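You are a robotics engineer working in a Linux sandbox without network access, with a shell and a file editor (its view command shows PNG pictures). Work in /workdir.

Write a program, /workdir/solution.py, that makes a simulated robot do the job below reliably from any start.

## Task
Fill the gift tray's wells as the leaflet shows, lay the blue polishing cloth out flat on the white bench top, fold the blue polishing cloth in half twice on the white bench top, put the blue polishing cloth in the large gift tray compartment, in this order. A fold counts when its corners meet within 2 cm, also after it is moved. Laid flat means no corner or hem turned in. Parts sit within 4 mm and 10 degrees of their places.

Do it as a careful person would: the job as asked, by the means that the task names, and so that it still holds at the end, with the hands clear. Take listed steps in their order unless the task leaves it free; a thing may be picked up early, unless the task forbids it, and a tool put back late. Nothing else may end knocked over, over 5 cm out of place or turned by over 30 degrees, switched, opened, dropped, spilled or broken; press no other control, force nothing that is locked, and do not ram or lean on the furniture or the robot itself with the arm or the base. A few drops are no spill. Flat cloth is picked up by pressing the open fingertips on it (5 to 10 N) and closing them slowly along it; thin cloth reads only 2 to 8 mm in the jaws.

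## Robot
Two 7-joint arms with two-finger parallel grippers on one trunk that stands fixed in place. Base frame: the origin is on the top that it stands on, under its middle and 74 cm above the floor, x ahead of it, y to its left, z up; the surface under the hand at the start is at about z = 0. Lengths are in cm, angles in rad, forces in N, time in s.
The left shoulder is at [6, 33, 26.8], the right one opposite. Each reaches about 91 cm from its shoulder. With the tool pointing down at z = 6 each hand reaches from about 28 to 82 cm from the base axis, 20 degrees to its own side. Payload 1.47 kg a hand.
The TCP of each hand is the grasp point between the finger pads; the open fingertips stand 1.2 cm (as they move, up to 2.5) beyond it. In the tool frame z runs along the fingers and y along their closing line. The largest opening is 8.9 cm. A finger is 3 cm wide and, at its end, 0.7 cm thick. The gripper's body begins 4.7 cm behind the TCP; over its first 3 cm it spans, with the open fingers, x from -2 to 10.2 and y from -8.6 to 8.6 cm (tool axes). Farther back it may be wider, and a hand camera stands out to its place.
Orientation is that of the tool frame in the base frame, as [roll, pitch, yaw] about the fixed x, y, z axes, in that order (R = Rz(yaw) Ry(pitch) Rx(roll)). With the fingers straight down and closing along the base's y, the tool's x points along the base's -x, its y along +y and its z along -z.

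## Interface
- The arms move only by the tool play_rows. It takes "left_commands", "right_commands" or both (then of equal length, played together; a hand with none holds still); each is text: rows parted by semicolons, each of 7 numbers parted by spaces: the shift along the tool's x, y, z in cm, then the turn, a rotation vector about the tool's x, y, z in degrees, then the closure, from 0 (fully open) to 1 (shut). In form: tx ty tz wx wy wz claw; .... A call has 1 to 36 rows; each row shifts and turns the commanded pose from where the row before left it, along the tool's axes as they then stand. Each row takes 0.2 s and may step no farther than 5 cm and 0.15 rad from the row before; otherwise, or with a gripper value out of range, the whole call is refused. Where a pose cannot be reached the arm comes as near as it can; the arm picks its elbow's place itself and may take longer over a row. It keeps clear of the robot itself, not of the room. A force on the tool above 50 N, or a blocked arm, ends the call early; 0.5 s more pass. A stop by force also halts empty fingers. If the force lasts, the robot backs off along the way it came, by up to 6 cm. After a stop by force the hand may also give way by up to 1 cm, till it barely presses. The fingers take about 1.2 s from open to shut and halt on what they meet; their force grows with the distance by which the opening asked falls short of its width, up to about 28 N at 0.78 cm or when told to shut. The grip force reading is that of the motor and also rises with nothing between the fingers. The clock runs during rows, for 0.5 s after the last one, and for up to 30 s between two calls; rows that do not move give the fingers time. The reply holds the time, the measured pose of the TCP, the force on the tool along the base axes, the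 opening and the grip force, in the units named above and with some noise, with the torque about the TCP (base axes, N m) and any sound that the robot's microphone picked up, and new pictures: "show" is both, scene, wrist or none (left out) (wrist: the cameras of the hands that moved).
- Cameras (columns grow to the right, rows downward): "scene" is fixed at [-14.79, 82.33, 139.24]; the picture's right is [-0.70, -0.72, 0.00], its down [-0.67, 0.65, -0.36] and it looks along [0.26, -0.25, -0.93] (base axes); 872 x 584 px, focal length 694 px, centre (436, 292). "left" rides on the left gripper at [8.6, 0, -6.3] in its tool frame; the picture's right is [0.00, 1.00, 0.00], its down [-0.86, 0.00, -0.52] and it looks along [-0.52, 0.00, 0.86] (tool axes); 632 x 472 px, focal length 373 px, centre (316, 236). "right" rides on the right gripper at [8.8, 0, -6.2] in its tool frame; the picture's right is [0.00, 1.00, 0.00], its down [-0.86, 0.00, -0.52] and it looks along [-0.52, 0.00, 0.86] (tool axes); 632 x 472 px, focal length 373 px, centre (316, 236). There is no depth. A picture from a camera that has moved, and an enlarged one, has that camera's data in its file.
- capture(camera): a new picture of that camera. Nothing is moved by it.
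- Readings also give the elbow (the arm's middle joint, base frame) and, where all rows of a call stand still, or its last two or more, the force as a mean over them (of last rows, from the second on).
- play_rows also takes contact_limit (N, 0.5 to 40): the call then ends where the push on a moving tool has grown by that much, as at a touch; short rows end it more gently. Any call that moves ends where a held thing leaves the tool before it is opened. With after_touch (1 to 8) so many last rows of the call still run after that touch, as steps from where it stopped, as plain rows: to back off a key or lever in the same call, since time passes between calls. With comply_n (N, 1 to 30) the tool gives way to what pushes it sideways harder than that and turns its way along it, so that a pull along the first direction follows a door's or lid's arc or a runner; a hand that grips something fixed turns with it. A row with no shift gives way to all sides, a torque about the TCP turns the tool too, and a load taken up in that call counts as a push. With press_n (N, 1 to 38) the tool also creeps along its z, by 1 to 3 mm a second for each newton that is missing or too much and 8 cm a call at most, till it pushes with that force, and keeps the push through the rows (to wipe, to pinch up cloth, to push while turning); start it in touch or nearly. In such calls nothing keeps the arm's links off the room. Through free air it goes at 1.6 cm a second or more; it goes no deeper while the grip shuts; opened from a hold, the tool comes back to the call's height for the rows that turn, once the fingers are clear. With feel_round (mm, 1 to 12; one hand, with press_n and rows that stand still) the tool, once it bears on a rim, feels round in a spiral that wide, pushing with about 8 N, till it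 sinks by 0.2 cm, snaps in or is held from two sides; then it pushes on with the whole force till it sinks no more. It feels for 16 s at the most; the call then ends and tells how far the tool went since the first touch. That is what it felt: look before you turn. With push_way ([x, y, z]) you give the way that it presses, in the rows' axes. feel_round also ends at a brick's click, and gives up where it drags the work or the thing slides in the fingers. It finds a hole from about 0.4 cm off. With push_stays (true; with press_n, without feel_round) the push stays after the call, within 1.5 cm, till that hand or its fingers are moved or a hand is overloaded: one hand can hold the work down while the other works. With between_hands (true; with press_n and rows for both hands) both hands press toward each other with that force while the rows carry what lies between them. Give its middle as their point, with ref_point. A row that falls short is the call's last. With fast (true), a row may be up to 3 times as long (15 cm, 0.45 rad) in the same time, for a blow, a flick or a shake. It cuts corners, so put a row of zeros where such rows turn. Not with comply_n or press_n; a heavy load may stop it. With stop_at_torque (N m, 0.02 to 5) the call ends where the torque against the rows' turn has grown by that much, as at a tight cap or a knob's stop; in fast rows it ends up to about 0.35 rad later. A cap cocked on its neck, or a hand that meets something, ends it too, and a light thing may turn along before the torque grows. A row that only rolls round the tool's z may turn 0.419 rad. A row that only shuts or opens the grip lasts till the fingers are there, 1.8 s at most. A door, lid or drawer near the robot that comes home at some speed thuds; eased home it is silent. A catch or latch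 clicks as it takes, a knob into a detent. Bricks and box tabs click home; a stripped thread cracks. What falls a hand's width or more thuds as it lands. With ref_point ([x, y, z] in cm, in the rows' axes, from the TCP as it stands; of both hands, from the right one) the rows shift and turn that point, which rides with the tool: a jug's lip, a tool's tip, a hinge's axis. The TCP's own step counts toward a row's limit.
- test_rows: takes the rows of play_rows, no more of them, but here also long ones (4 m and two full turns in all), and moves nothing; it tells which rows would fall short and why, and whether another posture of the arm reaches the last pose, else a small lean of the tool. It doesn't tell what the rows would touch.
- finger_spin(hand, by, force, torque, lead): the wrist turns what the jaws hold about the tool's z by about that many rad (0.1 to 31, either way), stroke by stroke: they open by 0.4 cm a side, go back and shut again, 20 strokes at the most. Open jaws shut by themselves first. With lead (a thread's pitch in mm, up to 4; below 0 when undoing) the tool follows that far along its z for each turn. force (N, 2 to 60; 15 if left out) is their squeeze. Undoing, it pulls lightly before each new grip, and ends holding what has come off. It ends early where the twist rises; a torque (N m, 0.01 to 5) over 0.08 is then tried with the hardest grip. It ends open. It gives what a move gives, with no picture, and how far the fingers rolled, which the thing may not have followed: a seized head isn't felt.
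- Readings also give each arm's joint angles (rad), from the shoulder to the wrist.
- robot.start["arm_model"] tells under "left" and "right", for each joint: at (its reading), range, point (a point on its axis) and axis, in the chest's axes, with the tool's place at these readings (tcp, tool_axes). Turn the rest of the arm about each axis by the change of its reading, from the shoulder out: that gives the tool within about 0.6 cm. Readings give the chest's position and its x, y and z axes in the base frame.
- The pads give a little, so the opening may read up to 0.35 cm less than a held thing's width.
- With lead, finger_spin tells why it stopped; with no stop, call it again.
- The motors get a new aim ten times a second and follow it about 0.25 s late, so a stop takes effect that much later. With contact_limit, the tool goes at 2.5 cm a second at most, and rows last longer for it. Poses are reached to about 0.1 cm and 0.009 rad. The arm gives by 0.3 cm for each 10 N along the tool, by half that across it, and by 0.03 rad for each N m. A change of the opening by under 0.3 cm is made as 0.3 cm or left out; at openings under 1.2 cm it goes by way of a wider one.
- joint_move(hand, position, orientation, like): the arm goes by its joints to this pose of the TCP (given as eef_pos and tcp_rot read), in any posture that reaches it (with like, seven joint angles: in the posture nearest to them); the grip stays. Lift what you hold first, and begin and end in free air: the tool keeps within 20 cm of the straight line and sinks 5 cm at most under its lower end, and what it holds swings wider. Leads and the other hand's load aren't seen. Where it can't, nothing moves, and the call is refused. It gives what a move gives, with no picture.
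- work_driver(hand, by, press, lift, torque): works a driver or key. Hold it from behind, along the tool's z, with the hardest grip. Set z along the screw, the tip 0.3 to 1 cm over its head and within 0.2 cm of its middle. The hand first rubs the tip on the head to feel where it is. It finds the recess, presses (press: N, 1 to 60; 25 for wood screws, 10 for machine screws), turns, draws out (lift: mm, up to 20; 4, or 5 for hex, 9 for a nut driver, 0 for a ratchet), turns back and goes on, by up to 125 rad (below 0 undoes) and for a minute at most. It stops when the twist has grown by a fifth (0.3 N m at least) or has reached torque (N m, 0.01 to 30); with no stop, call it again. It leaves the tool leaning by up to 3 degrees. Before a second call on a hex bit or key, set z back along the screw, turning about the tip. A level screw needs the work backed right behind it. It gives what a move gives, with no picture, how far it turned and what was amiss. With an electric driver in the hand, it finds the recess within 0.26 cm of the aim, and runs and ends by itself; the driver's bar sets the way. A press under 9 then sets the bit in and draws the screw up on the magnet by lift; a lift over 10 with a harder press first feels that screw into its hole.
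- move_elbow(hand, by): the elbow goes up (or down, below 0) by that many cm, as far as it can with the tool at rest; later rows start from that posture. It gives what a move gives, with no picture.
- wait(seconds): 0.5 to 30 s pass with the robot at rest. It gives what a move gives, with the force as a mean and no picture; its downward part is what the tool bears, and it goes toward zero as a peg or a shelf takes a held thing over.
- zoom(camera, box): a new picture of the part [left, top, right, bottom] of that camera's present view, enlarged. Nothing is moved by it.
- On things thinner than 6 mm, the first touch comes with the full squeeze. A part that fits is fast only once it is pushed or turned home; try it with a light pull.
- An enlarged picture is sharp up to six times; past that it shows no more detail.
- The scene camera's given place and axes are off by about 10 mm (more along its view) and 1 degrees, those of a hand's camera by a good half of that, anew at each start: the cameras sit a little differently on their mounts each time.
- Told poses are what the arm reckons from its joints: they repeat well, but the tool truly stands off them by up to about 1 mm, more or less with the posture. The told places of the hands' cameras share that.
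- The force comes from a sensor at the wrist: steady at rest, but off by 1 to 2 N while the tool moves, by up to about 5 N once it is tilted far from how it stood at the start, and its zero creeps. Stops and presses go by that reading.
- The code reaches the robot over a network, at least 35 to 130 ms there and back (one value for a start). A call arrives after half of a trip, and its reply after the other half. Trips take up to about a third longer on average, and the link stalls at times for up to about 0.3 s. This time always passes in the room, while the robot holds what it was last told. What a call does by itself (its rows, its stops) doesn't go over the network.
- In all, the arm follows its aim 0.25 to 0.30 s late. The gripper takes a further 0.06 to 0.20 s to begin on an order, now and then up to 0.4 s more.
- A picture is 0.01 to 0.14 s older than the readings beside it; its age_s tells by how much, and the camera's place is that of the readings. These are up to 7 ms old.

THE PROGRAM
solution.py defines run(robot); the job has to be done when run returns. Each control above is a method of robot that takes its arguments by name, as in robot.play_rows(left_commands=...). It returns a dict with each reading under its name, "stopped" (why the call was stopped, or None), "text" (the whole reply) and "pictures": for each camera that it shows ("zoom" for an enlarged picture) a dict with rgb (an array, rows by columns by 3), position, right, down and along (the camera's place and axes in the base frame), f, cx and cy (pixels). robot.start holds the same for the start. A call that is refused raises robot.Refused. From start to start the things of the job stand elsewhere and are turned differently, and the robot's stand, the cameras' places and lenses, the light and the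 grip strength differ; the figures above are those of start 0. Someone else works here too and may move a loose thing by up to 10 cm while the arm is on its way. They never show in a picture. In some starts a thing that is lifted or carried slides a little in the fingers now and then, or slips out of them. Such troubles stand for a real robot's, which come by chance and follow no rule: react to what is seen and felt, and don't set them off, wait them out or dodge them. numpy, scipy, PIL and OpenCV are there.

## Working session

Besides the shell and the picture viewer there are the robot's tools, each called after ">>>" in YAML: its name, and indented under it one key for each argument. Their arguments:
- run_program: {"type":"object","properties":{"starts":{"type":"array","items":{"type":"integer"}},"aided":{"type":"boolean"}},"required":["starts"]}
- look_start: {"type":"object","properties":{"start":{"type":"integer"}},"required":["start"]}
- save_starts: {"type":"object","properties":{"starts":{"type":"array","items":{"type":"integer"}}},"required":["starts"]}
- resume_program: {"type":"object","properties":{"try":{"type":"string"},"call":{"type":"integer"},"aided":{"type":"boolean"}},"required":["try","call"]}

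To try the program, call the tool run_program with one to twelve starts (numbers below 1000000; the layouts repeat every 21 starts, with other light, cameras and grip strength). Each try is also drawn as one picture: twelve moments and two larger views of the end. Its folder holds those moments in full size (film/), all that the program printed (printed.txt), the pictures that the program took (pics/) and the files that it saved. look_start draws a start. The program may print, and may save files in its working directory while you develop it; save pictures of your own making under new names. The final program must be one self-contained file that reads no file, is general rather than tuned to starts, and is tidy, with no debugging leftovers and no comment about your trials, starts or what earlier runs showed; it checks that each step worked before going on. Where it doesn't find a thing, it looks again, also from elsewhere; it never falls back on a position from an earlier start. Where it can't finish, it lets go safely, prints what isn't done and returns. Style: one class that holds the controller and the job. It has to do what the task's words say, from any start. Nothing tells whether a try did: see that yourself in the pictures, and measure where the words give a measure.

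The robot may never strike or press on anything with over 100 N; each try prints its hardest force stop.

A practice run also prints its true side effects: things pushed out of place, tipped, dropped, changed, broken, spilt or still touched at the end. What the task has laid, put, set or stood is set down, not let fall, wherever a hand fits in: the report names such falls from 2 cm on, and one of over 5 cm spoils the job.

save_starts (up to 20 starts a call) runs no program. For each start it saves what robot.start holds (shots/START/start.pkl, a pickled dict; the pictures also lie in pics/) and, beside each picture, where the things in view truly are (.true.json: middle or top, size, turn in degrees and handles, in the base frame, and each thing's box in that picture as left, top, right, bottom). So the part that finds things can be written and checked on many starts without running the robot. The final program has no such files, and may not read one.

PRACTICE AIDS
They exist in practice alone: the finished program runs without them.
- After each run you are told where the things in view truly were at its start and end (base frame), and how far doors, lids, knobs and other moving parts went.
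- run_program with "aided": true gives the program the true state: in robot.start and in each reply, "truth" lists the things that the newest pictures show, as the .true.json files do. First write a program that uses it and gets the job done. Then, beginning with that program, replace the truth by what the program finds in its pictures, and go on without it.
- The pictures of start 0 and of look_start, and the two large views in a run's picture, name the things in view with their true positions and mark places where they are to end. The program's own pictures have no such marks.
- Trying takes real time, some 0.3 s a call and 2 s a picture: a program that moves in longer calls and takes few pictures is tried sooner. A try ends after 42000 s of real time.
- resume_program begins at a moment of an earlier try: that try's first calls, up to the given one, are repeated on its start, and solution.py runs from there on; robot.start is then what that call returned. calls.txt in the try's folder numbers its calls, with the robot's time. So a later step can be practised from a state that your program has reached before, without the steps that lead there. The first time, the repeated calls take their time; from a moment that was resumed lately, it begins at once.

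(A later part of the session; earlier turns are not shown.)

View /workdir/tmp/a.png

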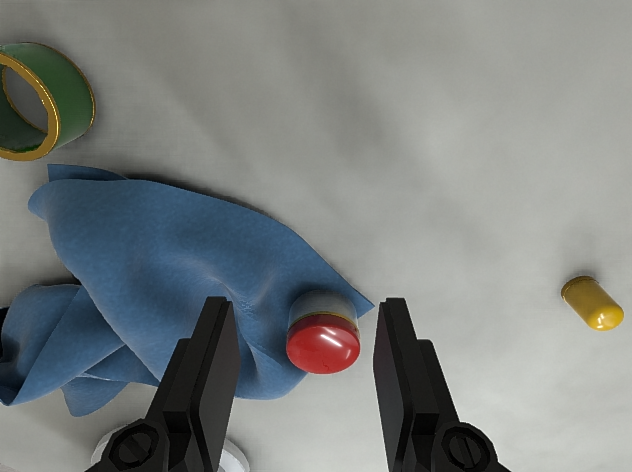

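```bash
cd /workdir && ls && wc -l src/*.py && cat mk.sh && cat src/00_head.py && cat src/60_cloth.py
```

```text
__pycache__
dev
l.sh
mk.sh
montage.py
n.sh
pics
runs
s.sh
shots
solution.py
src
src_077
src_078
src_091
src_094
src_096
src_100
src_101
src_105
src_117
src_125
src_136
src_144
src_146
src_147
start0
tab.py
tmp
v.sh
w.sh
   79 src/00_head.py
  126 src/10_geom.py
  306 src/20_vis.py
  210 src/30_core.py
  100 src/40_look.py
  283 src/50_parts.py
  361 src/60_cloth.py
  147 src/70_fold.py
   43 src/80_job.py
 1655 total
cat src/[0-8]*.py dev/dbg.py "$@" > solution.py; python3 -m py_compile solution.py
"""Pack a gift set: seat six parts in the tray, then spread, fold and stow the cloth.

Lengths are in cm and angles in degrees. A hand pose is the vector
[x, y, z, yaw, lean_x, lean_y]: yaw is the heading that the hand's camera looks along,
and lean is the way and the angle by which the wrist leans from upright.
"""
from contextlib import contextmanager, suppress
from itertools import islice
from types import SimpleNamespace

import cv2
import numpy as np
from scipy.optimize import least_squares
from scipy.spatial.transform import Rotation

STEPS = ["filling the wells", "laying the cloth out flat", "folding it twice", "putting it in the large compartment"]

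# The robot.
LEFT, RIGHT = "left", "right"
OTHER = {LEFT: RIGHT, RIGHT: LEFT}
SHOULDER = {LEFT: np.array([6.0, 33.0, 26.8]), RIGHT: np.array([6.0, -33.0, 26.8])}
LINKS = np.array([[0, 0, 0], [0, 0, 0], [0, 0, 29.3], [5.25, 0, 0], [-7.75, 0, 34.26], [0, 0, 0], [-7.6, 0, 9.7], [0, 0, 14.98]])
JOINT_SENSE = {LEFT: np.array([-1, 1, -1, 1, -1, 1, -1]), RIGHT: np.ones(7)}
JOINT_RANGE = np.array([[-3.0, -2.0, -3.0, 0.6, -3.0, -1.6, -2.9], [3.0, 2.0, 3.0, 3.15, 3.0, 3.0, 2.9]])
ARM_SPHERES = [  # link, centre in that link's frame, radius
    [3, 0, -2, 0, 7.5], [3, -7.75, -2, 1.3, 6.0], [3, -7.75, 0, 8.3, 5.2], [3, -7.75, 0, 12, 5.0],
    [4, 0, 0, -19, 5.0], [4, 0, -1, -16, 4.8], [4, 0, -2, -13, 4.8], [4, 0, -3.5, -10, 4.7], [4, 0, -5, -7, 4.6],
    [4, 0, -5, -3.5, 4.6], [4, 0, -5, 0, 4.6], [5, 0, 0, 0, 4.8], [5, -3.8, 0, 0, 4.6],
    [7, 0, 0, -27, 4.4], [7, 0, 0, -23.5, 4.4], [7, 0, 0, -20, 4.4], [7, 0, 0, -16, 4.4],
    [7, 0, -2, -11, 4.0], [7, 0, 2, -11, 4.0], [7, 5.5, 0, -10, 1.5], [7, 8.7, 0, -6.3, 2.3], [7, 10, 0, -8.4, 2.4]]
OPEN = 8.9

# The fixed room: walls and the window sill that overhangs the bench.
BACK_WALL_X, SIDE_WALL_Y, FRONT_EDGE_X = 63.6, 103.0, -4.4
SILL = np.array([[42.0, -200.0, 36.3], [70.0, 29.7, 39.6]])

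# The leaflet's dark drawings, as [leftward, up its slope] from the middle of its foot.
LEAFLET_SLOPE = np.array([0.454, 0.0, 0.891])
LEAFLET_DRAWINGS = np.array([[[11.5, 12.9], [4.4, 11.0], [8.5, 1.5], [15.8, 4.0]],
                             [[-6.8, 11.7], [-13.1, 11.7], [-13.1, 1.3], [-6.8, 1.3]],
                             [[14.3, 24.2], [8.7, 22.8], [12.2, 14.6], [17.8, 16.2]]])

# The tray, in its own frame: x points from the large compartment to the wells.
TRAY_HALF, TRAY_RIM, FOAM_TOP, TRAY_FLOOR = np.array([16.25, 10.0]), 2.2, 1.52, 0.45
COMPARTMENT, FOAM_FROM = np.array([-6.25, 0.0]), 3.2

# The leaflet's plan in the order of its steps: the part, its well's middle and half its width.
WELLS = [SimpleNamespace(kind=kind, xy=np.array(xy), half=half) for kind, xy, half in [
    ("brooch", (12.7, -6.4), 1.87), ("phial", (12.7, 0.0), 1.37), ("pot", (12.7, 6.4), 2.1),
    ("thimble", (6.6, 0.0), 1.04), ("ring", (6.6, 6.4), 2.1), ("ring", (6.6, -6.4), 2.1)]]

# Each part's size, and the [z, radius] outlines of its coloured piece and of the rest, where that may bound the colour.
PARTS = {kind: SimpleNamespace(width=width, height=height, profile=profile, rest=rest) for kind, width, height, profile, rest in [
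    ("brooch", 3.6, 2.5, [[2.38, 1.2], [2.53, 1.11]], None),
    ("phial", 2.6, 5.2, [[0.0, 1.05], [3.2, 1.27]], [[3.82, 0.92], [5.1, 0.95]]),
    ("pot", 4.0, 3.1, [[2.0, 1.87], [2.58, 1.95]], None),
    ("thimble", 2.0, 2.7, [[-0.2, 0.84], [2.3, 0.82]], None),
    ("ring", 4.0, 2.8, [[2.52, 2.01], [2.6, 2.01]], [[0.05, 2.0], [2.6, 2.01]])]}
SILHOUETTES = {"thimble": [[0.0, 1.0], [0.35, 1.0], [2.3, 0.83], [2.7, 0.55]],
               "phial": [[0.05, 1.27], [3.2, 1.3], [3.8, 0.8]],
               "ring": [[0.0, 2.0], [2.7, 2.0]]}
GRASP_HEIGHT, CARRY_LIFT = 1.2, 4.6

# Where the hands wait and look from, and how far aside they go to look again.
HOME = {LEFT: np.array([32.0, 58.0, 24.0, -135.0, 0.0, 0.0]), RIGHT: np.array([27.0, -4.0, 26.0, -120.0, 0.0, 0.0])}
PARKED = np.array([30.0, -30.0, 24.0, -150.0, 0.0, 0.0])
SURVEY_POSES = [[22, 70, 32, 0, -22, 0], [32, 52, 34, -90, 0, -18], [20, 83, 34, -90, 0, -18]]
NUDGES = [(0.0, 0.0), (-5.0, -9.0), (6.0, -3.0)]

# The cloth is worked in the lane: the strip of bench, as [x, y, heading], that both hands reach.
CLOTH_SIDE = 28.7
FOLD_GRIPS = [12.8, 11.2]  # how far from the flat cloth's middle the hands pinch it, and where they try next
FLAT_TOLERANCES = np.interp(range(45), [1, 4, 9, 20], [0.7, 0.9, 1.15, 1.45])  # what a flat corner may lack, in each round of spreading
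FOLD_TOLERANCES = [2.0, 2.0, 2.2, 2.3, 2.4, 2.5]  # how far apart its folded corners may look, in each go at the cloth
FOLD_ALLOWANCE = np.array([0.5, -0.5])  # the upper corners are aimed this far off, since they creep back when the cloth is moved
LANE = np.array([34.7, 25.0, -24.0])
SIDE = {LEFT: 1, RIGHT: -1}
LOOKOUTS = {LEFT: [[32, 22, 44, -114, -9, -19], [41, 38, 44, -114, -7, -15], [24, 62, 40, -90, 0, -16], [8, 72, 40, -90, 0, 0]],
            RIGHT: [[29, 23, 28, -90, 0, -10], [29, 12, 26, -255, 0, 0]]}

    # ------------------------------------------------------------------ handling cloth

    def see_cloth(self, hand=LEFT, whole=True, first=()):
        """The cloth's shape, from as many views as it takes to see some or the whole of it."""
        known, cloth = 0, None
        self.go_home(hand)
        for view in self.look_from(hand, np.array([*first, *LOOKOUTS[hand]], float)):
            cells, places = cloth_cells(view)
            known = np.where(known == 0, np.sign(cells), known)
            mask = largest_patch(cv2.morphologyEx(np.uint8(known > 0), cv2.MORPH_OPEN, np.ones((3, 3))))
            unseen = (cv2.dilate(mask, np.ones((9, 9))) > 0) & cv2.erode(np.uint8(known == 0), np.ones((3, 3)))
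            cloth = shape_of(mask, places) if mask.sum() > 3000 else None
            if cloth and not (whole and unseen.any()):
                break
        self.go_home(hand)
        if cloth is None:
            raise RuntimeError("the cloth wasn't found")
        return cloth

    def tips(self, hand):
        """The hand's pose, with the place of its shut fingertips for that of the TCP."""
        pose = self.pose(hand)
        return np.r_[pose[:3] + fingertip(0.2) * axes_of(pose)[:, 2], pose[3:]]

    def steer(self, hands, waypoints, step=2.5, opening=None):
        """Lead the fingertips through waypoints (one per hand in each), turning and leaning the wrists as the room demands."""
        def rated(tips):
            poses = [[tip_pose(tip, max(tip[2], 0.1 + 0.025 * length(tip[4:])), tip[3], tip[4:], opening or self.width(hand))
                      for hand, tip in zip(hands, pair)] for pair in tips]
            paths = dict(zip(hands, self.steps([np.array([*map(self.pose, hands)]), *np.array(poses)], step).swapaxes(0, 1)))
            margins = self.margins(paths, opening)
            cost = (np.maximum(0.4 - margins, 0) ** 2).sum() + 0.01 * abs(tips - waypoints).sum()
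            return SimpleNamespace(tips=tips, paths=paths, cost=cost, least=margins.min())

        best = rated(np.array(waypoints))
        for _ in range(400):
            if best.least > 0:
                break
            tips = best.tips.copy()
            tips[self.random.integers(len(tips)), self.random.integers(len(hands)), 3:] += self.random.normal(0, [2, 4, 4])
            best = min(best, rated(tips), key=lambda option: option.cost)
        if best.least < -0.8:
            raise RuntimeError("no room to move the cloth")
        self.follow(best.paths, opening)

    def touch_down(self, tips, yaws, depth, opening, stroke, hover=4.5):
        """Set the fingertips on tips of the cloth, the inner finger this deep in, with room for an inward stroke."""
        ways = {}
        for hand, tip in tips.items():
            inward = toward(tip.inward)
            xy = tip.xy + (depth - opening / 2) * inward
            lows = [self.unwound(hand, tip_pose(xy, 0.9, tip.inward + turn, width=opening)) for turn in (-90, 90, -100, -110, -70)]
            plans = [[tip_pose(xy, hover, low[3], low[4:] + lean, opening), low, shifted(low, stroke * inward, -0.7)]
                     for low in lows for lean in [(0, 0), (-12, 0), (-22, 4), (9, -5)]]
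            costs = [abs(wrap(low[3] - yaws[hand])) / 30 + abs(wrap(low[3] - tip.inward, 90)) / 10 for _, low, _ in plans]
            ways[hand] = self.best_way(hand, plans, opening, costs=np.array(costs), least=-0.7)[:2]
            self.travel(hand, ways[hand][0], opening)
        self.play({hand: np.linspace(*way, int(1.6 * hover))[1:] for hand, way in ways.items()}, contact_limit=4)
        self.play({hand: np.linspace(way[1], shifted(way[1], z=-1.5), 6) for hand, way in ways.items()}, contact_limit=3)

    def pinch(self, spots, opening, sweep):
        """Press on the bench and close the fingers slowly, moving inward by this share of what they close."""
        openings = np.r_[[opening] * 3, np.arange(opening, 1.1, -0.4), 0, 0, 0]
        sweeps = sweep * (opening - np.r_[opening, openings[:-1]])
        self.play({hand: [shifted(self.pose(hand), by * toward(spot.inward)) for by in sweeps] for hand, spot in spots.items()},
                  openings, press_n=8)
        return self.holds_cloth(spots)

    def bite(self, tips, yaws, depth=3.3, hover=4.5):
        """Pinch up the very edge of the cloth: the outer finger sweeps it against the inner.

        Tells whether all hands hold some; if not, all let go again.
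        """
        opening = depth + 1.3
        self.touch_down(tips, yaws, depth, opening, opening / 2, hover)
        if self.pinch(tips, opening, 0.5):
            return True
        self.lay_edge({hand: tip.inward + 180 for hand, tip in tips.items()})
        return False

    def holds_cloth(self, hands):
        return min(map(self.width, hands)) > 0.08

    def lift_off(self, hands):
        """Raise the fingers, leaning the wrists homeward and so away from the sill."""
        starts = {hand: self.tips(hand) for hand in hands}
        self.steer(hands, [[pose_at(start, max(z, start[2]), start[3], start[4:] + lean * unit(HOME[hand][:2] - start[:2]))
                            for hand, start in starts.items()] for z, lean in [(1.5, 0), (2.5, 10), (5.0, 18)]])

    def lay_edge(self, outwards):
        """Let go of the tips and nudge them over outward, then stroke out the crease that the pinch has left."""
        starts = {hand: self.tips(hand) for hand in outwards}
        self.play({hand: [self.pose(hand)] * 2 for hand in outwards}, 4.0)
        self.steer(outwards, [[pose_at(starts[hand][:2] + out * toward(way), z, starts[hand][3]) for hand, way in outwards.items()]
                              for out, z in [(2.5, 1.3), (2.5, 2.0), (-1.5, 2.0)]], 0.8)
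        with suppress(RuntimeError):
            self.stroke({hand: SimpleNamespace(xy=starts[hand][:2] + 3.8 * toward(way), inward=way + 180) for hand, way in outwards.items()})
        self.lift_off(outwards)

    def stroke(self, tips, depth=6.0):
        """Hold the cloth down with the inner finger while the outer one, opening, skims over the tip."""
        openings = np.r_[[1.3] * 5, np.arange(1.3, depth + 0.5, 0.4), [depth + 0.5] * 3]
        asides, paths = np.array([0, 3, -3, 6, -6]), {}
        for hand, tip in tips.items():
            inward, yaw = toward(tip.inward), self.pose(hand)[3]
            ways = [[tip_pose(tip.xy + (depth - opening / 2) * inward, z, yaw + wrap(tip.inward + 90 - yaw, 180),
                              turned([np.degrees(0.25 / (opening + 0.7)), aside], tip.inward), opening)
                     for z, opening in [(1.6, 1.3), (0.75, 1.3), *((0.35, opening) for opening in openings)]] for aside in asides]
            paths[hand] = self.best_way(hand, ways, 4.0, costs=0.5 * abs(asides), least=-0.7)
        self.follow({hand: [*np.linspace(self.pose(hand), path[0], 6), *np.linspace(*path[:2], 4)] for hand, path in paths.items()}, 1.3)
        self.play({hand: path[2:] for hand, path in paths.items()}, openings, press_n=4)

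    def release(self, hands):
        self.play({hand: [self.pose(hand)] for hand in hands}, 4.5)
        self.lift_off(hands)

    # ------------------------------------------------------------------ spreading the cloth

    @staticmethod
    def abreast(along, z, apart, yaws, splay=0.0, back=0.0):
        """Fingertip poses side by side in the lane, with yaws counted from it and the wrists leaning apart and back."""
        middle = min(0.0, 12 - apart / 2) * (along > 0)
        return [pose_at(in_lane(along, middle + side * apart / 2), z, LANE[2] + yaw, turned([-back, side * splay], LANE[2]))
                for side, yaw in zip(SIDE.values(), yaws)]

    def hands_apart(self):
        return length(self.tips(LEFT)[:3] - self.tips(RIGHT)[:3])

    def hang(self, yaws, most):
        """Lift the cloth over the near end of the lane and draw it taut, this far at most. Gives its width there."""
        apart = np.clip(self.hands_apart() - 3, 17.0, 20.0)
        lift = [[raised(self.tips(hand), 3.0) for hand in SIDE], self.abreast(-7, 14, apart, yaws, 20)]
        self.steer(SIDE, lift * (self.tips(LEFT)[2] < 14).item() + [self.abreast(-16, 29, apart, yaws, 30)])
        for hand in SIDE:
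            if self.twist(hand) > 0.9:
                self.call(self.robot.move_elbow, hand=hand, by=30)
        way, gains = toward(LANE[2] + 90), np.arange(0.0, (most - apart) / 2, 0.2)
        taut = self.play({hand: [shifted(self.pose(hand), SIDE[hand] * gain * way) for gain in gains] for hand in SIDE}, contact_limit=2.0)
        if not self.holds_cloth(SIDE):
            raise RuntimeError("the cloth slipped out of the fingers")
        return self.hands_apart() - 1.0 * taut

    def take_tip(self, cloth):
        """Pinch up a tip of the cloth that stands far out and is easy to reach."""
        tips = [tip_of(cloth, cloth.outline @ toward(angle)) for angle in range(0, 360, 30)]
        tips.sort(key=lambda tip: max(0, abs(length(tip.xy - SHOULDER[LEFT][:2]) - 33) - 9) - length(tip.xy - cloth.middle) + self.random.normal())
        depth = 3.3
        for tip in tips:
            with suppress(RuntimeError):
                if depth > 5.0 or self.bite({LEFT: tip}, {LEFT: -120}, depth, 7.5):
                    return
                depth += 0.8

    def take_from_tray(self):
        """Pinch up the cloth where it covers the compartment's middle, and lift it clear."""
        above = tip_pose(self.on_tray(COMPARTMENT), 6.0, -90, width=5.0)
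        self.travel(LEFT, above, 5.0)
        self.lower(LEFT, above[2] - 5.6, 4, 0.3)
        self.pinch({LEFT: SimpleNamespace(inward=0.0)}, 5.0, 0.0)
        self.move(LEFT, raised(above, 33))

    def draw_out(self, cloth):
        """Let the cloth hang from one point and lay it out lengthwise, so that a corner trails behind."""
        self.travel(RIGHT, PARKED)
        if length(cloth.points - self.on_tray(COMPARTMENT)).min() < 0.5:
            self.take_from_tray()
        else:
            self.take_tip(cloth)
        if self.opening[LEFT] > 0 or not self.holds_cloth([LEFT]):
            raise RuntimeError("the cloth couldn't be pinched")
        yaw = LANE[2] - 70
        self.steer([LEFT], [[shifted(self.tips(LEFT), z=9)], [pose_at((31, 37), 42, yaw)], [pose_at((30, 6), 42, yaw)]], 3.5)
        self.steer([LEFT], [[pose_at(xy, z, yaw)] for xy, z in [((30, 9), 36), ((32, 42), 4), ((32.5, 48), 1)]])

    def take_trailing_corner(self, hand, yaw, depths, reach):
        for depth in depths:
            cloth = self.see_cloth(hand, whole=False)
            if self.bite({hand: tip_of(cloth, reach(cloth.outline))}, {hand: yaw}, depth, 6.0):
                return
        raise RuntimeError("a corner of the cloth couldn't be pinched")

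    def lay_by_hem(self, hanging=(-90, -90), landing=(-45, -135)):
        """With two neighbouring corners in hand, let the cloth hang and lay it down the lane."""
        apart = self.hang(hanging, 26.0)
        way = [(-14, 26, 0, 30), (-9, 22, 0, 30), (0, 12, 0.25, 25), (7, 5, 0.7, 12), (10.8, 2, 1, 0)]
        self.steer(SIDE, [self.abreast(along, z, apart - share, np.add(hanging, share * np.subtract(landing, hanging)), splay)
                          for along, z, share, splay in way])
        self.lay_edge({hand: LANE[2] + yaw + 90 for hand, yaw in zip(SIDE, landing)})

    def open_out(self, cloth):
        """Find two neighbouring corners by letting the cloth hang, and lay it out from them.

        Hung from any point, its lowest point is a corner; hung from both, it is a neighbour of that corner.
        """
        self.draw_out(cloth)
        self.take_trailing_corner(RIGHT, -10, (3.5, 4.2, 4.9), lambda outline: length(outline - self.tips(LEFT)[:2]))
        yaws = (-70, -160)
        apart = self.hang(yaws, 29.0)
        self.steer(SIDE, [self.abreast(along, z, apart, yaws, splay, back)
                          for along, z, splay, back in [(-15, 20, 25, 0), (1, 7, 10, 10), (14, 1, 0, 20)]])
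        self.release([LEFT])
        self.take_trailing_corner(LEFT, LANE[2] - 90, (3.3, 3.8, 4.4), lambda outline: -outline @ toward(LANE[2]))
        self.lay_by_hem((-90, -215), (-45, -235))

    def stand_back(self):
        """Lay any cloth that is held down the lane, and go home."""
        holding = [hand for hand in SIDE if self.opening[hand] == 0]
        if any(self.tips(hand)[2] > 4 for hand in holding):
            ends = dict(zip(SIDE, self.abreast(9, 2, np.clip(self.hands_apart() - 2, 17, 24), (-70, -130))))
            self.steer(holding, [[ends[hand] for hand in holding]])
        if holding:
            self.release(holding)
        low = [hand for hand in SIDE if self.tips(hand)[2] < 3.0]
        if low:
            self.lift_off(low)
        for hand in (RIGHT, LEFT):
            self.go_home(hand)

    def lay_again(self, cloth):
        """Take the two near corners, which trailed last time, and lay the cloth out from them."""
        corners = {hand: corner_flaw(cloth, tip.inward + 180, 1.5) for hand, tip in zip(SIDE, corners_of(cloth)[:1:-1])}
        if self.bite(corners, {hand: LANE[2] - 90 - 45 * SIDE[hand] for hand in SIDE}):
            self.lay_by_hem()

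    @contextmanager
    def hand_at(self, hand, flaw):
        """Bring a hand in low from the middle of the lane, so as to pass under the sill, and take it back the same way."""
        self.go_home(OTHER[hand])
        if self.twist(hand) > 0.7:
            self.go_home(hand)
        hub, start, end = in_lane(-1.5), *(flaw.xy + inside * toward(flaw.inward) for inside in (7.7, 3.0))
        stops = [(xy, z, lean_to_reach(xy) * (hand == LEFT)) for xy, z in [(hub, 4), (hub, 2), (start, 1), (end, 0)]]
        yaws = [self.unwound(hand, pose_at(start, 0, flaw.inward + turn))[3] for turn in (-90, 90)]
        above = self.best_way(hand, [[tip_pose(xy, z, yaw, lean) for xy, z, lean in stops] for yaw in yaws], 1.3)[0]
        self.travel(hand, above, 1.3)
        way = [[pose_at(hub, 2.4, above[3])], [pose_at(start, 2.0, above[3], stops[2][2])]]
        self.steer([hand], way)
        try:
            yield
        finally:
            self.steer([hand], [*way[::-1], [pose_at(hub, 5.0, above[3], 18 * unit(HOME[hand][:2] - hub))]], opening=1.3)

    def stroke_out(self, hand, flaw):
        """Unroll a flap that lies on top of the cloth, or as much of it as the fingers span."""
        self.stroke({hand: SimpleNamespace(xy=flaw.xy + max(0, 2 * flaw.lack - 6.6) * toward(flaw.inward), inward=flaw.inward)}, 8.3)
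        self.steer([hand], [[raised(self.tips(hand), 2.9)]])

    def smooth_hems(self, cloth):
        """Stroke each turned-in hem of the opened cloth for as long as that helps. Gives its new shape."""
        for turn in (0, 90, -90):
            before = np.inf
            while cloth.area > 0.8 * CLOTH_SIDE ** 2:
                flaws = hem_flaws(cloth, turn)
                lack = sum(flaw.lack for flaw in flaws)
                if not 0 < lack < 0.75 * before:
                    break
                for flaw in flaws:
                    hand = RIGHT if max(flaw.xy + 4 * toward(flaw.inward)) < 30 else LEFT
                    with suppress(RuntimeError), self.hand_at(hand, flaw):
                        self.stroke_out(hand, flaw)
                self.stand_back()
                before, cloth = lack, self.see_cloth()
        return cloth

    def along_diagonal(self, corner, places, opening=None):
        """Lead the left fingertips, closing along a corner's diagonal, through places of [depth, height] on it."""
        yaw = self.pose(LEFT)[3] + wrap(corner.inward + 90 - self.pose(LEFT)[3], 180)
        spots = [(corner.xy + depth * toward(corner.inward), z) for depth, z in places]
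        self.steer([LEFT], [[pose_at(xy, z, yaw, lean_to_reach(xy))] for xy, z in spots], 1.2, opening)

    def see_corner(self, corner):
        """Look at a corner from close by: across its tip for what it lacks, and from farther in for the tip's height."""
        sights = []
        for depth in (3.0, 0.4):
            self.along_diagonal(corner, [(corner.lack + depth, 2.3)] * 2, 7.5)
            view = self.look(LEFT)
            cells, places = top_view(view, view.blue * view.clear, self.pose(LEFT)[:2], 7, 0.0, 0.05)
            mask = largest_patch(cv2.morphologyEx(np.uint8(cells > 0.15), cv2.MORPH_OPEN, np.ones((3, 3))))
            if not mask.any():
                raise RuntimeError("the cloth's corner wasn't where it had been seen")
            seen = corner_flaw(shape_of(mask, places), corner.inward + 180)
            sights.append([seen.xy @ toward(seen.inward) + seen.lack, view.origin[:2] @ toward(seen.inward)])
        parallax, baseline = np.diff(sights, axis=0)[0]
        seen.height = view.origin[2] * parallax / max(parallax - baseline, 1.0)
        return seen

    def uncurl(self, corner):
        """Take a raised tip by its faces and turn it over like a page, which bends its crease the other way."""
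        depth = np.interp(corner.lack, [1.1, 2.0], [0.3, 1.6])
        self.along_diagonal(corner, [(depth, 2.3)] * 4 + [(depth, 0.6)], 3.4)
        openings = np.r_[np.arange(3.4, 1.1, -0.4), 0, 0, 0]
        sweeps = 1.7 - np.r_[3.4, openings[:-1]] / 2
        self.play({LEFT: [shifted(self.pose(LEFT), by * toward(corner.inward)) for by in sweeps]}, openings)
        if self.holds_cloth([LEFT]):
            self.along_diagonal(corner, [(3, 2), (10, 2.4), *[(11, 0.5)] * 3, (10, 2.4), (3, 2), (2.2, 1.6)])
        self.grip(LEFT, 3.4)
        self.along_diagonal(corner, [(2.2, 2.3)])

    def sharpen(self, corner, most, highest):
        """Stroke out a turned corner and uncurl a raised one. Tells whether its lack and height end within these bounds."""
        corner.height = 0.0
        with suppress(RuntimeError), self.hand_at(LEFT, corner):
            corner = self.see_corner(corner)
            for _ in range(3):
                before = corner.lack
                if corner.lack > (1.35 if corner.height > 0.75 else 0.85):
                    self.stroke_out(LEFT, corner)
                    corner = self.see_corner(corner)
                if corner.lack < 2.2 and corner.height > min(highest, np.interp(corner.lack, [0.3, 0.75], [1.7, 0.75])):
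                    self.uncurl(corner)
                    corner = self.see_corner(corner)
                if corner.lack > before - 0.15:
                    break
        return corner.lack < most and corner.height < highest

    def fold_reach(self, frame):
        """How far from the flat cloth's middle the left hand has room to pinch it for the fold; None if it has none."""
        for reach in np.arange(self.fold_grips[0], 10.0, -0.5):
            pinch = tip_pose(frame.middle + turned([0, reach], frame.heading), 0.2, frame.heading - 90)
            if self.margin({LEFT: [pinch, pinch]}, 4.0) > 0.2:
                return reach
        return None

    def lies_flat(self, cloth, tolerance):
        """Whether the cloth lies square and at its full size in the lane, with room for the hands to fold it."""
        frame = frame_of(cloth)
        lack = max([frame.stray - 1.0, *(flaw.lack for turn in (0, 90, 180, 270) for flaw in hem_flaws(cloth, turn))])
        in_place = length(frame.middle - LANE[:2]) < 5.0 and self.fold_reach(frame) is not None
        return in_place and lack < tolerance + 0.6 and frame.skew < 2.5 and frame.blunt < 1.55

    def finish_off(self, cloth, tolerance):
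        """Put right the hems and corners of the opened cloth. Tells whether it then lies flat."""
        cloth = self.smooth_hems(cloth)
        left, right = corners_of(cloth)[:2]
        corners = [corner_flaw(cloth, heading(left.xy - right.xy) + turn) for turn in (-45, -135, 45, 135)]
        # The near corners have to lie the lower, since they are drawn over the bench in the fold.
        return (all([self.sharpen(corner, tolerance + 0.15, tolerance + 1.0) for corner in corners[:2]])
                and self.lies_flat(self.see_cloth(), tolerance)
                and all(self.sharpen(corner, tolerance, tolerance + 0.25) for corner in corners[2:]))

    def spread_cloth(self):
        """Work the cloth until it lies flat in the lane, and give its frame."""
        layings = 0
        for tolerance in self.tolerances:
            self.stand_back()
            cloth = self.see_cloth()
            if cloth.area > 0.8 * CLOTH_SIDE ** 2:
                flat = self.finish_off(cloth, tolerance)
                self.stand_back()
                cloth = self.see_cloth()
                if flat and self.lies_flat(cloth, tolerance):
                    return frame_of(cloth)
            corners = corners_of(cloth)
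            opened = cloth.area > 0.49 * CLOTH_SIDE ** 2 and length(corners[2].xy - corners[3].xy) > 18
            layings = layings + 1 if opened and layings < (9 if cloth.area > 0.9 * CLOTH_SIDE ** 2 else 3) else 0
            try:
                (self.lay_again if layings else self.open_out)(cloth)
            except RuntimeError:
                layings *= 3
        raise RuntimeError("the cloth couldn't be laid flat")
```

```bash
cd /workdir && cat src/70_fold.py src/80_job.py
```

```text
    # ------------------------------------------------------------------ folding and stowing the cloth

    def square_up(self, frame):
        """Hold the flat cloth and smooth it out along its shorter diagonal, too far since it springs back. Gives its new frame."""
        skew = length(frame.corners[1] - frame.corners[3]) - length(frame.corners[0] - frame.corners[2]) - 0.5
        if abs(skew) < 0.5:
            return frame
        near, corner = (RIGHT, 2) if skew > 0 else (LEFT, 3)
        way = unit(frame.corners[corner] - frame.middle)
        tips = [pose_at(frame.middle + (13.5 if hand == near else -8.5) * way, 0.4, frame.heading - 90, lean)
                for hand, lean in zip(SIDE, [(0, 13), (-10, -6)])]
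        outs = np.linspace(-0.3, 1, 20).clip(0) * min(1.5 * abs(skew) + 0.8, 4.2)
        with suppress(RuntimeError):
            for hand, above in zip(SIDE, self.abreast(-2, 7, 26, (-90, -90), 12)):
                self.travel(hand, above, 1.3)
            self.steer(SIDE, [[raised(tip, 2.2) for tip in tips], tips], 1.2)
            self.play({hand: [shifted(self.pose(hand), (hand == near) * out * way) for out in outs] for hand in SIDE}, press_n=6)
        self.stand_back()
        return frame_of(self.see_cloth())

    def fold_lengthwise(self, frame):
        """Pinch up the cloth along its middle so that it hangs double, and draw it down with its hems trailing."""
        way = heading([1, -1, -1, 1] @ frame.corners) - 90
        reaches = {LEFT: self.fold_reach(frame) or 10.0, RIGHT: -self.fold_grips[0]}
        apart = reaches[LEFT] - reaches[RIGHT]
        spots = {hand: SimpleNamespace(xy=frame.middle + turned([0.17, reach], way), inward=way) for hand, reach in reaches.items()}
        self.touch_down(spots, dict.fromkeys(SIDE, way - 90), 2.0, 4.0, 0.0)
        if not self.pinch(spots, 4.0, 0.0) or max(map(self.width, SIDE)) > 0.38:
            self.play({hand: [self.pose(hand)] * 14 for hand in SIDE}, np.linspace(0.0, 5.0, 14).clip(1.3, 4.4), press_n=8)
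            self.fold_grips.reverse()
            raise RuntimeError("the cloth's middle couldn't be pinched into a single pleat")
        self.steer(SIDE, [[raised(self.tips(hand), 3.0) for hand in SIDE], self.abreast(4, 10, apart, (-90, -90), 5)], 1.8)
        arc = [(9.5, 14.5, 8, 14), (8.5, 13, 8, 13), (2.5, 12.5, 8, 10), (-2, 11, 8, 10), (-5.3, 7.7, 10, 15), (-8, 3.8, 15, 17), (-9.3, 1.2, 17, 20)]
        self.steer(SIDE, [self.abreast(along, z, apart, (-90, -90), splay, back) for along, z, splay, back in arc], 1.5)
        self.slip_off(SIDE, -toward(LANE[2]), 1.0)

    def slide(self, *places):
        """Press on the folded cloth and slide it through places of [x, y, its heading]."""
        def pressing(x, y, turn):
            lean = np.interp(length([x, y] - SHOULDER[LEFT][:2]), [15, 28], [25, 0])
            return tip_pose((x, y), 0.3 + 1.5 * np.sin(np.radians(lean)), turn - 90, lean * toward(turn + 90), 5.0)

        flat = self.steps([pose_at(place, 0, place[2] - places[-1][2]) for place in [*places[:1] * 4, *places]], 2.0, 5.0)
        path = np.array([pressing(*pose[[0, 1, 3]]) for pose in flat])
        if self.margin({LEFT: path}, 5.0) < -0.7:
            raise RuntimeError("no room to slide the cloth")
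        self.travel(LEFT, shifted(path[0], z=2.0), 5.0)
        self.lower(LEFT, path[0][2] - 0.6, 3, 0.25)
        self.play({LEFT: shifted(path, z=self.pose(LEFT)[2] - path[0][2])}, press_n=7)
        self.play({LEFT: [shifted(self.pose(LEFT), z=z) for z in (0.7, 1.5, 1.5, 1.5)]})
        self.lift_off([LEFT])

    def see_folded(self, folds, about, xy=None):
        """The frame of the cloth, which should lie folded so many times, lengthwise along about this heading."""
        close = [pose_at(np.add(xy, [0, aside]), 32, -90, (0, lean)) for aside, lean in [(7, -10), (11, 0)] if xy is not None]
        frame = frame_of(self.see_cloth(first=close), about)
        if frame.stray > 2.5 or abs(frame.sides - CLOTH_SIDE / np.array([2, folds, 2, folds])).max() > 2.8:
            raise RuntimeError("the cloth isn't folded neatly")
        return frame

    def passage(self):
        """The y at which the folded cloth passes between the left arm's foot and the tray, to the bench's front edge."""
        foot = SHOULDER[LEFT][1] + 6.3
        return min(foot + 11.0, (foot + self.on_tray([[-16.25, -10.0], [-5.0, -10.0]])[:, 1].min()) / 2)

    def slide_to(self, frame, *places):
        """Slide the folded cloth, by the middle of its near square, through places till it is seen at the last. Gives its frame."""
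        size, goal = frame.sides[1::2].mean(), places[-1]
        for tried in range(6):
            spot = np.r_[frame.corners[:2].mean(0) - (size - 7.2) * toward(frame.heading), frame.heading]
            if (abs(spot - goal) < np.array([0.5, 1.5, 5]) * (1 + tried / 4)).all():
                return frame
            legs = places[:-1] if abs(spot[2] - goal[2]) > 45 else [goal]
            self.slide(spot, *legs)
            frame = self.see_folded(round(CLOTH_SIDE / size), goal[2], (legs[-1][0] + size / 2 - 4, goal[1]))
        raise RuntimeError("the cloth couldn't be slid to the edge")

    def take_overhang(self, xy, way, thickest):
        """Grip by its faces the cloth that overhangs this way, flat enough to clamp all its layers. Gives the place of the grip."""
        def beside(out, aside, z, lean):
            return tip_pose(xy + turned([out, -aside], way), z, way - 270, lean * toward(way))

        self.travel(LEFT, beside(6.8, 0, 8, 60), 6.0)
        for aside, z in [(0, 0.1), (-0.9, -0.6), (0.8, 0.7), (-1.8, 0.1), (-0.4, -0.9)]:
            self.move(LEFT, beside(6.8, aside, 1.0, 78))
            self.play({LEFT: self.steps([self.pose(LEFT), beside(0, aside, z, 78)], 1.0)}, contact_limit=4)
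            self.grip(LEFT, 0.0, 6)
            self.grip(LEFT, 0.0, 2)
            if self.holds_cloth([LEFT]) and self.width(LEFT) < thickest:
                return self.tips(LEFT)[:2]
            self.grip(LEFT, 6.0)
        self.move(LEFT, beside(6.8, 0, 1.0, 78), beside(6.8, 0, 8, 60))
        raise RuntimeError("the overhanging cloth couldn't be gripped")

    def fold_across(self, strip, tolerance):
        """Slide the doubled cloth's end over the bench's edge, take it there and lay it on the other end. Gives the new frame."""
        y = self.passage()
        frame = self.slide_to(strip, [31, 38, -85], [22, y - 6, -40], [17, y - 2, -15], [13, y, 0], [FRONT_EDGE_X + 4.2, y, 0])
        end = frame.corners[:2].mean(0) - strip.sides[1::2].mean() * toward(frame.heading)
        start = self.take_overhang((FRONT_EDGE_X - 0.7, end[1] + 2.3), 180, 0.6)
        aim = (frame.tips[0] + frame.corners[0]) / 2 + FOLD_ALLOWANCE
        change = aim + (start - [end[0] - 0.38, frame.tips[3, 1] + 0.2]) * [-1, 1] - start
        arc = [(0.06, 3.5, -60), (0.24, 8, -35), (0.5, 9.5, -5), (0.8, 7.3, 22), (1, 3.8, 40), (1, 1.6, 45)]
        self.steer([LEFT], [[pose_at(start + share * change, z, -90, (lean, 1.5 * z - 2))] for share, z, lean in arc], 1.8)
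        self.slip_off([LEFT], toward(0), 1.0)
        self.pat(frame.corners[0] - [[1.8, 7.2], [1.8, 2.0]])
        self.travel(LEFT, pose_at(aim + [2.2, -3.3], 12, -90, (0, -8)), OPEN)
        tips = np.vstack([aim, stacked_tips(self.look(LEFT), aim - FOLD_ALLOWANCE)])
        if length(tips - tips[:, None]).max() > tolerance:
            raise RuntimeError("the cloth's corners don't meet")
        return self.see_folded(2, 0, frame.middle + [9, 0])

    def slip_off(self, hands, out, rise):
        """Open the leaning hands a little, and draw their lower fingers out from under the cloth."""
        ways = []
        for pose in map(self.pose, hands):
            across = axes_of(pose)[:, 1]
            freed = pose + np.r_[0.9 * np.sign(across[2]) * across, 0, 0, 0]
            ways.append([pose, pose, freed, freed, shifted(freed, 3.2 * out, rise), shifted(freed, 4.2 * out, 5.5)])
        self.follow(dict(zip(hands, self.steps(np.swapaxes(ways, 0, 1), 0.7).swapaxes(0, 1))), 1.8)

    def pat(self, places):
        """Press the folded cloth's layers together at these places."""
        for xy in places:
            above = tip_pose(xy, 5.0, -90)
            self.travel(LEFT, above, 1.3)
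            self.lower(LEFT, above[2] - 4.7, 3, 0.3)
            self.move(LEFT, above)

    def lay_in_tray(self, packet):
        """Take the folded cloth by its four corners, so that they stay together, and draw it down across the compartment."""
        y = min(self.passage() - 0.9, 48.0)
        packet = self.slide_to(packet, [15, y + 0.6, 0], [21, y - 1, 0], [21, y - 1, 103], [15.5, y + 3.1, 107], [FRONT_EDGE_X + 4.9, y, 103])
        way = packet.heading + 45
        xy = packet.middle + toward(way) * (FRONT_EDGE_X - 1.3 - packet.middle[0]) / toward(way)[0]
        self.take_overhang(xy, way, 1.3)
        lift = [(2, 0, 5, 60), (7, 2, 11, 40), (10, 8, 16, 28), (11, 16, 22, 14)]
        self.move(LEFT, *(tip_pose(xy - back * toward(way) + [0, aside], z, way - 270, lean * toward(way - 1.5 * aside))
                          for back, aside, z, lean in lift), step=2.0)
        arc = [(-12, 22, 0), (-12, 18, 5), (-7.5, 15.8, 20), (-2.5, 12.3, 35), (2.6, 7, 45), (5.2, 3.2, 45), (6.6, 1.9, 45)]
        ways = [[tip_pose(self.on_tray(COMPARTMENT) + out * toward(way), z, way - 270, lean * toward(way)) for out, z, lean in arc]
                for way in self.tray[2] + np.array([135, 225])]
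        above, *down = self.best_way(LEFT, ways, self.width(LEFT), in_tray=True)
        self.move(LEFT, above)
        self.move(LEFT, *down, step=1.5)
        self.slip_off([LEFT], unit(down[-1][4:]), 1.8)

    # ------------------------------------------------------------------ the job

    def pack_cloth(self, tolerance):
        """One go at the cloth's three steps, each checked by eye."""
        self.done = 1
        frame = self.spread_cloth()
        self.done = 2
        with suppress(RuntimeError):
            self.fold_lengthwise(self.square_up(frame))
        self.stand_back()
        frame = self.fold_across(self.see_folded(1, LANE[2] - 90), tolerance)
        self.done = 3
        self.survey()
        self.lay_in_tray(frame)
        self.survey()
        frame = self.see_folded(2, self.tray[2], self.on_tray(COMPARTMENT))
        if length(frame.middle - self.on_tray(COMPARTMENT)) > 3.5:
            raise RuntimeError("the cloth doesn't lie within the compartment")
        self.done = 4

    def work(self):
        self.find_bearings()
        self.fill_wells()
        self.go_home(LEFT)
        del self.clutter["cloth"]
        for tolerance in FOLD_TOLERANCES[:-1]:
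            with suppress(RuntimeError):
                return self.pack_cloth(tolerance)
        self.pack_cloth(FOLD_TOLERANCES[-1])

    def run(self):
        """Do the job; where it can't be finished, let go safely and tell what isn't done."""
        try:
            self.work()
        except Exception as trouble:
            print(f"Stopped, because {trouble}. Not done: {'; '.join(STEPS[self.done:])}.")
            with suppress(RuntimeError, self.robot.Refused):
                self.stand_back()


def run(robot):
    GiftPacker(robot).run()
```

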